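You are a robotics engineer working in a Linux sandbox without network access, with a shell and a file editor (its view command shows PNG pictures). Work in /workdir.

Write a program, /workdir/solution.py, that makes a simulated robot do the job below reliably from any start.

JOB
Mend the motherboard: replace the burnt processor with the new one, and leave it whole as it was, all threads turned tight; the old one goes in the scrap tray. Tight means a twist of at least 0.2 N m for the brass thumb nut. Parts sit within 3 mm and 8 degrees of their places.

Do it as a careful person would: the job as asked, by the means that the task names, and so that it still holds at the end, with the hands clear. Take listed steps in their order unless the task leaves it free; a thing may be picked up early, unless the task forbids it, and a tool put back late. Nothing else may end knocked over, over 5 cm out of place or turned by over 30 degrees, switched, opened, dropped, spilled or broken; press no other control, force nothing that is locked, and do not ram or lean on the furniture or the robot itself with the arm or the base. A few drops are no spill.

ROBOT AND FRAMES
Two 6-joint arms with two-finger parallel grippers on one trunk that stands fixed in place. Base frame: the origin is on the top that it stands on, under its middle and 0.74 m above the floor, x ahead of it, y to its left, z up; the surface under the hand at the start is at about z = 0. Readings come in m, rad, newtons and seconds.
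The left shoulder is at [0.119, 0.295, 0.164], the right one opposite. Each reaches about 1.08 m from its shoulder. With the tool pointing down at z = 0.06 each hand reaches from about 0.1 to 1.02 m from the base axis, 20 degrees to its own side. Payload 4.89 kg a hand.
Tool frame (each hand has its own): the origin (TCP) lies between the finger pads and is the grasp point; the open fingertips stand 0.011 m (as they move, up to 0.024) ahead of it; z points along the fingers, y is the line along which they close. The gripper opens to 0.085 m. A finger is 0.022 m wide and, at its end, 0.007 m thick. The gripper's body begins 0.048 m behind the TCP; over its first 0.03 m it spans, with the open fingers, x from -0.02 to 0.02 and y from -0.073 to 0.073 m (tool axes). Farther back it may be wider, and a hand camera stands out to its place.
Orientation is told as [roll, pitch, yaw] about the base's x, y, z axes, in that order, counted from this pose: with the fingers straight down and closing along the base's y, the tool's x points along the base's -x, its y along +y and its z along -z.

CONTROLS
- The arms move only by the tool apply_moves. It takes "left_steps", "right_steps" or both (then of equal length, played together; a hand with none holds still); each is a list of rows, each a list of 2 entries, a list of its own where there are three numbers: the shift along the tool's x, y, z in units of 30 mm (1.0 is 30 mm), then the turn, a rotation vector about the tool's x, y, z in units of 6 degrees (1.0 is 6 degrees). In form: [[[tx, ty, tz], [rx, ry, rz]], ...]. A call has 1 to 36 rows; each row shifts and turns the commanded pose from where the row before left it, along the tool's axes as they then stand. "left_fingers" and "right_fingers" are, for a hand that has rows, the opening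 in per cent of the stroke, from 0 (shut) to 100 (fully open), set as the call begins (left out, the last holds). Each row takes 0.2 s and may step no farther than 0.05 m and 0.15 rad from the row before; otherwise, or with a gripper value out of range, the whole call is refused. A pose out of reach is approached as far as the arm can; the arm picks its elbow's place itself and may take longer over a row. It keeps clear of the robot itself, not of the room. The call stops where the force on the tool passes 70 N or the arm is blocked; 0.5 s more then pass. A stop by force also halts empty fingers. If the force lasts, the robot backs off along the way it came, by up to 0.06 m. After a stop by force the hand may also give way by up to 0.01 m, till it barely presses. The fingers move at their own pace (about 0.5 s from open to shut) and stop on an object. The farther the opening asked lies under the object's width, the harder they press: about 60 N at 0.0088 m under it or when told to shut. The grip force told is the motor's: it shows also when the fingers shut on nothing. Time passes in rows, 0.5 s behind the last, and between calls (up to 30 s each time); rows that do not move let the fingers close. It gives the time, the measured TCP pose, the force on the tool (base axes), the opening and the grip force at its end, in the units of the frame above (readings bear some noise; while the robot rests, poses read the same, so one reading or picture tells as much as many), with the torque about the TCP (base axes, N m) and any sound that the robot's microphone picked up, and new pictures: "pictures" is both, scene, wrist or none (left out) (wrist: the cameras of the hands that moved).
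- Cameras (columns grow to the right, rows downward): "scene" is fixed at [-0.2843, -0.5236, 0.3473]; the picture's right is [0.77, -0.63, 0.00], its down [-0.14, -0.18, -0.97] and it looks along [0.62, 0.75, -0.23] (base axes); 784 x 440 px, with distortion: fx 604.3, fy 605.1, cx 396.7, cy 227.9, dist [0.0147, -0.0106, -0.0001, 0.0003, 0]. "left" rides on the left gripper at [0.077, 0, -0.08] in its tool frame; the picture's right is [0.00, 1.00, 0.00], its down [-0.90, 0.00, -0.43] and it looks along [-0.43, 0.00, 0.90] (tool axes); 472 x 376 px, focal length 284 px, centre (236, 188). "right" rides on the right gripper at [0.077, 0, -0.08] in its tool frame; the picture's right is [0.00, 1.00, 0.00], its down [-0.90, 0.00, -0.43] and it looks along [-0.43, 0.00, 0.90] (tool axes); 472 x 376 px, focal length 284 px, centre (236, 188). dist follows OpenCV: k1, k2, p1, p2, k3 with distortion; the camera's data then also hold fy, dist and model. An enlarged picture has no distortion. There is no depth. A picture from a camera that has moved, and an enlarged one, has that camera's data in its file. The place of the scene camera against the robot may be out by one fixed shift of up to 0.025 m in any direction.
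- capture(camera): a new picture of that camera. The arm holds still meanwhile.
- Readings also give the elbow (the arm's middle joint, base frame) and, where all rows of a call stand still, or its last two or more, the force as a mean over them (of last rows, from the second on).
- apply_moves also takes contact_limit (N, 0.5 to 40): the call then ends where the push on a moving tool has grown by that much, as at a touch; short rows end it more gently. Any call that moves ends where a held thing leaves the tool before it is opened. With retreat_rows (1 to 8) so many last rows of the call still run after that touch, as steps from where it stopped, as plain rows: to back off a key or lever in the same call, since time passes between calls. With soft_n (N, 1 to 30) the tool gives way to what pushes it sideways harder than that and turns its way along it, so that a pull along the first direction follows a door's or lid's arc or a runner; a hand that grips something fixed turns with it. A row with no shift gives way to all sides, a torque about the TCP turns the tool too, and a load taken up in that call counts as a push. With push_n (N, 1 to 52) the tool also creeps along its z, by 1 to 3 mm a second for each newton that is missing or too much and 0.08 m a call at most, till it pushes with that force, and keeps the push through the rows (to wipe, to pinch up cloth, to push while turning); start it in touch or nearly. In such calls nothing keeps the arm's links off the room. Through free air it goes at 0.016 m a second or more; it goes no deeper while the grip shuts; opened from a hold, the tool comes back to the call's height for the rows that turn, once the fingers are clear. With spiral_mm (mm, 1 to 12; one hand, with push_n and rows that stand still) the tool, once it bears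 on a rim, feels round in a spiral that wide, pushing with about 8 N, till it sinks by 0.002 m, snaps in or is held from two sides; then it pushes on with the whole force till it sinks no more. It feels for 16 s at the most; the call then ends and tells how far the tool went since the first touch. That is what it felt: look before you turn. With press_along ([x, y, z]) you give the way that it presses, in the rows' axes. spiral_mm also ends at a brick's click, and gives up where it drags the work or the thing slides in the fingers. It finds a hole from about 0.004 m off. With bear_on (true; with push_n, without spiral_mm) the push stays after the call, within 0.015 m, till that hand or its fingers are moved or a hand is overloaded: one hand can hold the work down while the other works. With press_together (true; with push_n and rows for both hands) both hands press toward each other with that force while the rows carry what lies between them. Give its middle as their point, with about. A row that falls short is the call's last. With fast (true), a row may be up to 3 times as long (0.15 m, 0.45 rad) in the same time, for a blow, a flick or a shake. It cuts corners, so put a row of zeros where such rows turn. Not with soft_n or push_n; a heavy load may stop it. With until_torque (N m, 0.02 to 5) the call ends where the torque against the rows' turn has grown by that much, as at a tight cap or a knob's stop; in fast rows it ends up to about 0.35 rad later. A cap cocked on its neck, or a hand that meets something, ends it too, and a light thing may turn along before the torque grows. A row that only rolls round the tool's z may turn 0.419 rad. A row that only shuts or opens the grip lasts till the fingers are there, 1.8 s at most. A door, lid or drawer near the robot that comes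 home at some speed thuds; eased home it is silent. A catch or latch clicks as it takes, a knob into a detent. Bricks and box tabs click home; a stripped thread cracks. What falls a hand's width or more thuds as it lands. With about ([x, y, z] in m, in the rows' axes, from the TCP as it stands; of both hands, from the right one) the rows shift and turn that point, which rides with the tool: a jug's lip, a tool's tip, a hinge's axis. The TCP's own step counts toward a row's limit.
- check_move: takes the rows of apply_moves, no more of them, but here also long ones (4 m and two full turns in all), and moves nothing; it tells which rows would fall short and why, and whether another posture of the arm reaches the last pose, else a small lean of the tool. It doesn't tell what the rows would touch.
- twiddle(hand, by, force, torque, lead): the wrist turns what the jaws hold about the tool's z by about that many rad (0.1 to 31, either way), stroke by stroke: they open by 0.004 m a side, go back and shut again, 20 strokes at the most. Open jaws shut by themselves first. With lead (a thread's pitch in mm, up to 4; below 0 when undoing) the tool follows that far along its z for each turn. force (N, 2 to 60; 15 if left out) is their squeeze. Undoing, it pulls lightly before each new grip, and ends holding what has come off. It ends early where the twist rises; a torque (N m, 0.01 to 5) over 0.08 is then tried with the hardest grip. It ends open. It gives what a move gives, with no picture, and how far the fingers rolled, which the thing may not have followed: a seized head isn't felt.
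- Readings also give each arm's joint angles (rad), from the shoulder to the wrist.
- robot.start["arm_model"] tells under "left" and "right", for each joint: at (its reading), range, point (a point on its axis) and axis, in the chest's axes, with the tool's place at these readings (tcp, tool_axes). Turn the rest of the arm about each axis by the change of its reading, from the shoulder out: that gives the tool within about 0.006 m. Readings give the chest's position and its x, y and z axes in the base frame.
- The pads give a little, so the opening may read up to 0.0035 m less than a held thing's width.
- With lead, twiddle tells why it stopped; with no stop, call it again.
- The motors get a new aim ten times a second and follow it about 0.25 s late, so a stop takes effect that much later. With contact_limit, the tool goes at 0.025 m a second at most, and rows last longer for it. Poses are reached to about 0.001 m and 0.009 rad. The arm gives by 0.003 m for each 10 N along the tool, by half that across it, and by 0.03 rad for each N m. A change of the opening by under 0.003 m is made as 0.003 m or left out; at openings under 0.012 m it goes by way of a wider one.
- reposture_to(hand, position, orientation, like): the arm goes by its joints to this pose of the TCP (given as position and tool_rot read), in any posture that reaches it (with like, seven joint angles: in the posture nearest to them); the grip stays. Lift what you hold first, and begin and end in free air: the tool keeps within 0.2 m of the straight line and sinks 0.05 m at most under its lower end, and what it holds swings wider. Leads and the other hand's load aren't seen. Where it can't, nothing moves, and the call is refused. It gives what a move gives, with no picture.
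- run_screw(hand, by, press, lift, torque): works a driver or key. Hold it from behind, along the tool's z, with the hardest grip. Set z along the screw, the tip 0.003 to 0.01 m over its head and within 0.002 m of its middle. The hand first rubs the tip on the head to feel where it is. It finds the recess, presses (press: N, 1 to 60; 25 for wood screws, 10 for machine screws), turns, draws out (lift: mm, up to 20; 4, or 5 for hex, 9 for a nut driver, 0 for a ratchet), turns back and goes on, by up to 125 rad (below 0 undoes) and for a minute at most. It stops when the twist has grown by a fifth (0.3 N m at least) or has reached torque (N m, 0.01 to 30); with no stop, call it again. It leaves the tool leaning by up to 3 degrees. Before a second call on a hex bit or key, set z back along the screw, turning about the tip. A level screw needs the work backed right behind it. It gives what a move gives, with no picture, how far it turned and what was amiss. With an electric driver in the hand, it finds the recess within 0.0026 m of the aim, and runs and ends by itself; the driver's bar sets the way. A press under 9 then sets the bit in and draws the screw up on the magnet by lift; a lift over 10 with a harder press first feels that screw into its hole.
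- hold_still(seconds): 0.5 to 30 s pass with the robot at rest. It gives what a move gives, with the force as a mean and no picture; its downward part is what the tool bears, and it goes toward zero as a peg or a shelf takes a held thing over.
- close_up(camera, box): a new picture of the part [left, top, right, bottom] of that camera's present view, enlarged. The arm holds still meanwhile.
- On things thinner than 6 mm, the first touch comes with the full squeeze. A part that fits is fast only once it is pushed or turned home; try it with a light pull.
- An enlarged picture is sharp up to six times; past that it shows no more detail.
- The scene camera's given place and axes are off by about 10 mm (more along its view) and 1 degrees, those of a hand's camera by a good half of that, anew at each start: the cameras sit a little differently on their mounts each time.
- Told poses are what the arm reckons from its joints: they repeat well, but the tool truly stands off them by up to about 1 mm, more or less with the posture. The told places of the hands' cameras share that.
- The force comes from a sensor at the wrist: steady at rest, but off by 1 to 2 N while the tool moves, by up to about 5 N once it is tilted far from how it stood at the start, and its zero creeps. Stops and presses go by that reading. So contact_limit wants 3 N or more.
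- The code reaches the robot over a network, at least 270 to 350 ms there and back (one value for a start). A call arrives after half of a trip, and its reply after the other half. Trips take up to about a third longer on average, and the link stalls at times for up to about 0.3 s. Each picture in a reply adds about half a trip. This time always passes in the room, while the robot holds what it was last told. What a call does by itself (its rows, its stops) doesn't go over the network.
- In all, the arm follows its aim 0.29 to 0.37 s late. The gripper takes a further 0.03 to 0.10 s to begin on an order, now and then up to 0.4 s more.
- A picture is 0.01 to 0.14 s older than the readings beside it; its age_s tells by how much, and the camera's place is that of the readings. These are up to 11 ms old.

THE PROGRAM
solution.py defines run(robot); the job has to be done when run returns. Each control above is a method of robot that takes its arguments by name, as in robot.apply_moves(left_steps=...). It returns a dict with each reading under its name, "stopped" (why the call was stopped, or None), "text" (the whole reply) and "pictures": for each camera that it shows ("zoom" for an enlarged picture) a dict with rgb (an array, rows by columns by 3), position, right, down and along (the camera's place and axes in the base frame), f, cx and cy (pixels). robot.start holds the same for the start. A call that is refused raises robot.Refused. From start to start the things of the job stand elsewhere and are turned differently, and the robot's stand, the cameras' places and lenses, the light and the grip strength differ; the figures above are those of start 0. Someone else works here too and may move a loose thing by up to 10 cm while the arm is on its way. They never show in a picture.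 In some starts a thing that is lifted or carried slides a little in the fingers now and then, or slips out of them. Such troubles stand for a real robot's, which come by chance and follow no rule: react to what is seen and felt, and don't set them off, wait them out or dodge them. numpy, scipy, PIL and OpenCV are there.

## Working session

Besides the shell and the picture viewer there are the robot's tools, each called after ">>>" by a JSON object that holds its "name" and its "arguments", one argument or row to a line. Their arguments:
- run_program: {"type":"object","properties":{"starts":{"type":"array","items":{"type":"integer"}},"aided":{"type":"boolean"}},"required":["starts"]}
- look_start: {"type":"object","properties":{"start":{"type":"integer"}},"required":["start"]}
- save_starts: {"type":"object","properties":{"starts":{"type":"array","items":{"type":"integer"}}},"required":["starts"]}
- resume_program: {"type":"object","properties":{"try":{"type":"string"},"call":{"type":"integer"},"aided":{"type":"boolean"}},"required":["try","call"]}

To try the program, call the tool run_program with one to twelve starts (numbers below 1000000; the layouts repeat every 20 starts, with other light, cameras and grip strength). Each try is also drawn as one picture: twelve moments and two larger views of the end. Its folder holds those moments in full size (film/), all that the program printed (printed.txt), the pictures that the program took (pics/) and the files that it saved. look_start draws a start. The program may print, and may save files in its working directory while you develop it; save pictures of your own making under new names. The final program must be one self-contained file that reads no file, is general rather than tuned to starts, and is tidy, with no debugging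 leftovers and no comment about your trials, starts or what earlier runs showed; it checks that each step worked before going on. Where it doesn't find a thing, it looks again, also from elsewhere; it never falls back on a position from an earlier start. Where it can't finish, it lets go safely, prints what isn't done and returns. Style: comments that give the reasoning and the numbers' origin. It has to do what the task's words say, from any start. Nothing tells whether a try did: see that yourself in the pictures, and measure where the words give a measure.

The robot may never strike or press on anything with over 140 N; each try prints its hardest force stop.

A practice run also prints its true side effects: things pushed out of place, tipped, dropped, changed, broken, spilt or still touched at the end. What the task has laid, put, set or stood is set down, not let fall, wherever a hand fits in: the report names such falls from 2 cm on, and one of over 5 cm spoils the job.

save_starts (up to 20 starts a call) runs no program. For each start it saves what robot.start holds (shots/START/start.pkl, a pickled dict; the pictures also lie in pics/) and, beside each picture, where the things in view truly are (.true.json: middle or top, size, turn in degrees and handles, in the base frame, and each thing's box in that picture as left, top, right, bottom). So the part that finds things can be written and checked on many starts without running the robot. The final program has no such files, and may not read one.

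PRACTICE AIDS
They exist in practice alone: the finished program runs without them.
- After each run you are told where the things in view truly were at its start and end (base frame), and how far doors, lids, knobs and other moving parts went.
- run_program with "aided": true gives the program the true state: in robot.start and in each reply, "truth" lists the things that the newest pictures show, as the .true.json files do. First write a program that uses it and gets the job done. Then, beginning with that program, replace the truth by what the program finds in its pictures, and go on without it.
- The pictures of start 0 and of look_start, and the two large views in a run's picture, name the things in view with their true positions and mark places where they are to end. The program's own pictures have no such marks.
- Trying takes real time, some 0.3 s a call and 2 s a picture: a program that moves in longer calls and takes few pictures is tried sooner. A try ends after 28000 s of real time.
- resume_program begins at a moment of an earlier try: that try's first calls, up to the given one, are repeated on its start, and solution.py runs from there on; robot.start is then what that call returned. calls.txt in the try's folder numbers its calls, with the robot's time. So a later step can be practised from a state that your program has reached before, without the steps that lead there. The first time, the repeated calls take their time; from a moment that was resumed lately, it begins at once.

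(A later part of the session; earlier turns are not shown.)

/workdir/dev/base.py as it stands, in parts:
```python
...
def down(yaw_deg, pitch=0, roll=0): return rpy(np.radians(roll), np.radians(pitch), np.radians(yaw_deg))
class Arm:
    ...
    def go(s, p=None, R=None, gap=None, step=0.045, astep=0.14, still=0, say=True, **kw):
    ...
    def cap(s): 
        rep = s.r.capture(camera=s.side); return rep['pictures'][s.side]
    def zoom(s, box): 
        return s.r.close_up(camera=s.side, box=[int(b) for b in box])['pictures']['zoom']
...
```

>>> {"name": "run_program", "arguments": {
  "starts": [17],
  "aided": true
}}

```text
start 17: the program ran to its end; ended at 29 s after 69 calls; force stops 0; side effects: none; picture: runs/011_start17/film.png
truly, at the start (base frame, m): new processor middle [0.104, 0.0, 0.019], turned -71.0 degrees; heat sink middle [0.165, 0.15, 0.044], turned -90.0 degrees; clamp bar middle [0.165, 0.15, 0.06], turned -90.0 degrees; brass thumb nut middle [0.165, 0.2, 0.073], turned -90.0 degrees; brass thumb nut middle [0.165, 0.1, 0.073], turned -90.0 degrees; cooling fan middle [0.165, 0.15, 0.083], turned -90.0 degrees; scrap tray inside top [0.25, -0.12, 0.004], turned -90.0 degrees; cooler leaflet middle [0.496, 0.034, 0.133], turned -95.0 degrees; scrap tray middle [0.25, -0.12, 0.013], turned -90.0 degrees
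truly, at the end (base frame, m): new processor middle [0.104, 0.0, 0.019], turned -71.0 degrees; heat sink middle [0.165, 0.15, 0.044], turned -90.0 degrees; clamp bar middle [0.165, 0.15, 0.06], turned -90.0 degrees; brass thumb nut middle [0.165, 0.2, 0.073], turned -90.0 degrees; brass thumb nut middle [0.165, 0.1, 0.073], turned -90.0 degrees; cooling fan middle [0.165, 0.15, 0.083], turned -90.0 degrees; scrap tray inside top [0.25, -0.12, 0.004], turned -90.0 degrees; scrap tray middle [0.25, -0.12, 0.013], turned -90.0 degrees; pink pad middle [0.104, 0.0, 0.008], turned -71.0 degrees; cooler leaflet middle [0.496, 0.034, 0.133], turned -95.0 degrees
ch
0.035 -0.174 23 5 every row is in reach
0.035 -0.174 203 7 every row is in reach
0.04 -0.11 62 5 every row is in reach
0.04 -0.11 -118 7 right hand would fall short: row 5, 6, 7 (row 5: joint 6 at its end (1 is at the shoulder); short by 0.06 m and 0.0 rad; another posture of the arm reaches the last pose)
0.04 -0.11 -28 5 every row is in reach
0.04 -0.11 152 7 every row is in reach
0.104 0 109 5 every row is in reach
0.104 0 -71 5 every row is in reach
0.104 0 19 5 every row is in reach
0.104 0 199 7 every row is in reach
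0.042 -0.178 55 5 every row is in reach
0.042 -0.178 -125 7 right hand would fall short: row 5, 6, 7 (row 5: joint 6 at its end (1 is at the shoulder); short by 0.06 m and 0.0 rad; another posture of the arm reaches the last pose)
0.042 -0.178 -35 5 every row is in reach
0.042 -0.178 145 7 every row is in reach
0.075 -0.166 108 5 every row is in reach
0.075 -0.166 -72 5 every row is in reach
0.075 -0.166 18 5 every row is in reach
0.075 -0.166 198 7 every row is in reach
tray 0.25 -0.32 90 5 right hand would fall short: row 5 (row 5: the arm would meet the robot's body; short by 0.034 m and 0.0 rad; no clear posture reaches the last pose from here; it does with the tool turned by [-0.192, -0.192, 0.0] rad about the ba
tray 0.25 -0.32 0 5 right hand would fall short: row 4, 5 (row 4: the arm would meet the robot's body; short by 0.024 m and 0.0 rad; no clear posture reaches the last pose from here; it does with the tool turned by [-0.192, 0.192, 0.0] rad about the 
tray 0.25 -0.32 -90 5 right hand would fall short: row 5 (row 5: the arm would meet the robot's body; short by 0.034 m and 0.0 rad; no clear posture reaches the last pose from here; it does with the tool turned by [0.0, 0.262, 0.0] rad about the base a
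tray 0.25 -0.32 150 7 right hand would fall short: row 7 (row 7: the arm would meet the robot's body; short by 0.034 m and 0.0 rad; no clear posture reaches the last pose from here; it does with the tool turned by [-0.122, -0.227, 0.0] rad about the ba
tray 0.275 -0.29 90 5 every row is in reach
tray 0.275 -0.29 0 5 every row is in reach
tray 0.275 -0.29 -90 5 every row is in reach
tray 0.275 -0.29 150 7 every row is in reach
tray 0.238 -0.237 90 5 every row is in reach
tray 0.238 -0.237 0 5 every row is in reach
tray 0.238 -0.237 -90 5 every row is in reach
tray 0.238 -0.237 150 7 every row is in reach
nut 0 4 every row is in reach
nut 90 4 every row is in reach
nut 180 6 every row is in reach
nut -90 4 every row is in reach
```

```bash
cd /workdir; cut -c1-260 $(ls -d runs/* | tail -1)/printed.txt
```

```text
   1.3 l go [0.4559 0.5617 0.42  ] | p [0.4557 0.5615 0.4199] rot [0. 0. 0.] f [-0.4  0.3  0. ] m [-0.06 -0.05  0.  ] gap 0.0851 grip 0.0 q [-0.67  1.56  1.36 -0.67] |  
   4.1 l go [0.45 0.2  0.5 ] | p [0.4496 0.2003 0.5005] rot [0.2 0.  0. ] f [-0.1 -0.3  0. ] m [0.03 0.   0.02] gap 0.0851 grip 0.0 q [0.21 1.24 1.16 0.21] |  
   5.5 r go [0.388  0.0165 0.42  ] | p [0.3881 0.0164 0.4204] rot [0.1 0.  0. ] f [-0.4  0.2 -0.4] m [-0.03 -0.05 -0.01] gap 0.0851 grip 0.1 q [0.68 1.27 1.38 0.68] |  
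   7.7 r go [ 0.25 -0.12  0.3 ] | p [ 0.2498 -0.12    0.3002] rot [ 0.2 -0.1  0. ] f [0.4 0.5 0.6] m [-0.07  0.09 -0.01] gap 0.0525 grip 0.0 q [0.62 2.   1.61 0.62] |  
{'stopped': None, 'text': 'every row is in reach', 'every row is in reach': '', 'truth': [{'name': 'new processor', 'centre': [0.104, 0.0, 0.019], 'size': [0.04, 0.04, 0.006], 'yaw': -71.0, 'tilt': 0, 'foot_top_z': [0.016, 0.022]}, {'name': 'heat sink', 'centr
0.105 -0.071 125 7 every row is in reach
0.105 -0.071 -55 5 every row is in reach
0.105 -0.071 35 5 every row is in reach
0.105 -0.071 215 7 right hand would fall short: row 4 (row 4: joint 6 at its end (1 is at the shoulder); short by 0.001 m and 0.07 rad; another posture of the arm reaches the last pose)
0.089 -0.095 72 5 every row is in reach
0.089 -0.095 -108 5 every row is in reach
0.089 -0.095 -18 5 every row is in reach
0.089 -0.095 162 7 every row is in reach
0.029 -0.203 121 7 right hand would fall short: row 7 (row 7: the arm would meet the robot's body; short by 0.019 m and 0.0 rad; no clear posture reaches the last pose from here; it does with the tool turned by [0.14, -0.227, 0.0] rad about the base
0.029 -0.203 -59 5 right hand would fall short: row 5 (row 5: the arm would meet the robot's body; short by 0.019 m and 0.0 rad; no clear posture reaches the last pose from here; it does with the tool turned by [-0.14, 0.227, 0.0] rad about the base
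0.029 -0.203 31 5 right hand would fall short: row 5 (row 5: the arm would meet the robot's body; short by 0.019 m and 0.0 rad; no clear posture reaches the last pose from here; it does with the tool turned by [-0.227, -0.14, 0.0] rad about the bas
0.029 -0.203 211 7 right hand would fall short: row 7 (row 7: the arm would meet the robot's body; short by 0.019 m and 0.0 rad; no clear posture reaches the last pose from here; it does with the tool turned by [0.14, -0.227, 0.0] rad about the base
0.045 -0.144 116 7 every row is in reach
0.045 -0.144 -64 5 every row is in reach
0.045 -0.144 26 5 every row is in reach
0.045 -0.144 206 7 every row is in reach
0.008 -0.202 55 5 right hand would fall short: row 5 (row 5: the arm would meet the robot's body; short by 0.048 m and 0.0 rad; no clear posture reaches the last pose from here; it does with the tool turned by [-0.157, -0.209, 0.0] rad about the ba
0.008 -0.202 -125 7 right hand would fall short: row 5, 6, 7 (row 5: joint 6 at its end (1 is at the shoulder); short by 0.086 m and 0.0 rad; no clear posture reaches the last pose from here; it does with the tool turned by [0.209, -0.157, 0.0] rad a
0.008 -0.202 -35 5 right hand would fall short: row 5 (row 5: the arm would meet the robot's body; short by 0.014 m and 0.0 rad; no clear posture reaches the last pose from here; it does with the tool turned by [-0.209, 0.157, 0.0] rad about the bas
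0.008 -0.202 145 7 right hand would fall short: row 7 (row 7: the arm would meet the robot's body; short by 0.014 m and 0.0 rad; no clear posture reaches the last pose from here; it does with the tool turned by [0.209, -0.157, 0.0] rad about the bas
0.008 -0.132 113 5 every row is in reach
0.008 -0.132 -67 5 every row is in reach
0.008 -0.132 23 5 every row is in reach
0.008 -0.132 203 7 every row is in reach
0.12 -0.001 108 5 every row is in reach
0.12 -0.001 -72 5 every row is in reach
0.12 -0.001 18 5 every row is in reach
0.12 -0.001 198 7 every row is in reach
0.035 -0.174 113 5 every row is in reach
0.035 -0.174 -67 5 every row is in reach
0.035 -0.174 23 5 every row is in reach
0.035 -0.174 203 7 every row is in reach
0.04 -0.11 62 5 every row is in reach
0.04 -0.11 -118 7 right hand would fall short: row 5, 6, 7 (row 5: joint 6 at its end (1 is at the shoulder); short by 0.06 m and 0.0 rad; another posture of the arm reaches the last pose)
0.04 -0.11 -28 5 every row is in reach
0.04 -0.11 152 7 every row is in reach
0.104 0 109 5 every row is in reach
0.104 0 -71 5 every row is in reach
0.104 0 19 5 every row is in reach
0.104 0 199 7 every row is in reach
0.042 -0.178 55 5 every row is in reach
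0.042 -0.178 -125 7 right hand would fall short: row 5, 6, 7 (row 5: joint 6 at its end (1 is at the shoulder); short by 0.06 m and 0.0 rad; another posture of the arm reaches the last pose)
0.042 -0.178 -35 5 every row is in reach
0.042 -0.178 145 7 every row is in reach
0.075 -0.166 108 5 every row is in reach
0.075 -0.166 -72 5 every row is in reach
0.075 -0.166 18 5 every row is in reach
0.075 -0.166 198 7 every row is in reach
tray 0.25 -0.32 90 5 right hand would fall short: row 5 (row 5: the arm would meet the robot's body; short by 0.034 m and 0.0 rad; no clear posture reaches the last pose from here; it does with the tool turned by [-0.192, -0.192, 0.0] rad about the ba
tray 0.25 -0.32 0 5 right hand would fall short: row 4, 5 (row 4: the arm would meet the robot's body; short by 0.024 m and 0.0 rad; no clear posture reaches the last pose from here; it does with the tool turned by [-0.192, 0.192, 0.0] rad about the 
tray 0.25 -0.32 -90 5 right hand would fall short: row 5 (row 5: the arm would meet the robot's body; short by 0.034 m and 0.0 rad; no clear posture reaches the last pose from here; it does with the tool turned by [0.0, 0.262, 0.0] rad about the base a
tray 0.25 -0.32 150 7 right hand would fall short: row 7 (row 7: the arm would meet the robot's body; short by 0.034 m and 0.0 rad; no clear posture reaches the last pose from here; it does with the tool turned by [-0.122, -0.227, 0.0] rad about the ba
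tray 0.275 -0.29 90 5 every row is in reach
tray 0.275 -0.29 0 5 every row is in reach
tray 0.275 -0.29 -90 5 every row is in reach
tray 0.275 -0.29 150 7 every row is in reach
tray 0.238 -0.237 90 5 every row is in reach
tray 0.238 -0.237 0 5 every row is in reach
tray 0.238 -0.237 -90 5 every row is in reach
tray 0.238 -0.237 150 7 every row is in reach
nut 0 4 every row is in reach
nut 90 4 every row is in reach
nut 180 6 every row is in reach
nut -90 4 every row is in reach
```

View /workdir/pics/m.png

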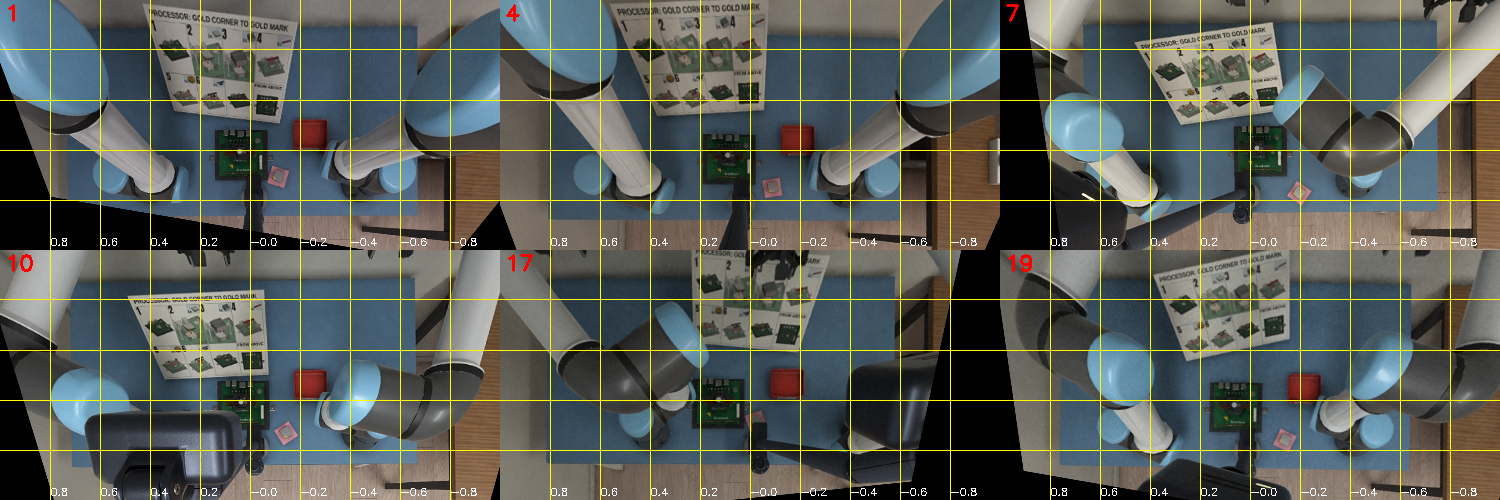

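```bash
cd /workdir && cat > dev/e10.py <<'E'
def run(robot):
    L = Arm(robot,'left'); R = Arm(robot,'right')
    L.go(L.cp*[1,1,0]+[0,0,0.42],say=False); L.go([0.45,0.2,0.5])
    R.go(R.cp*[1,1,0]+[0,0,0.40],say=False)
    for p in ([0.42,-0.52,0.40],[0.3,-0.22,0.40],[0.28,0.0,0.38]):
        R.go(p,down(90),still=1); rep=robot.capture(camera='right')
    T={t['name']:t for t in rep['truth']}
    by=T['cooling fan']['centre'][1]
    for yaw,z in ((180,0.17),(90,0.2),(0,0.17),(-90,0.2)):
        R.go([0.175+0.02*np.cos(np.radians(yaw)),by+0.02*np.sin(np.radians(yaw)),z],down(yaw),still=1); R.cap()
    R.go([0.175,by,0.2],down(0),say=False); R.go([0.165,by,0.13],down(90),still=1); R.zoom([76,40,396,295])
E
cat dev/base.py dev/e10.py > solution.py
```

```text
(no output)
```

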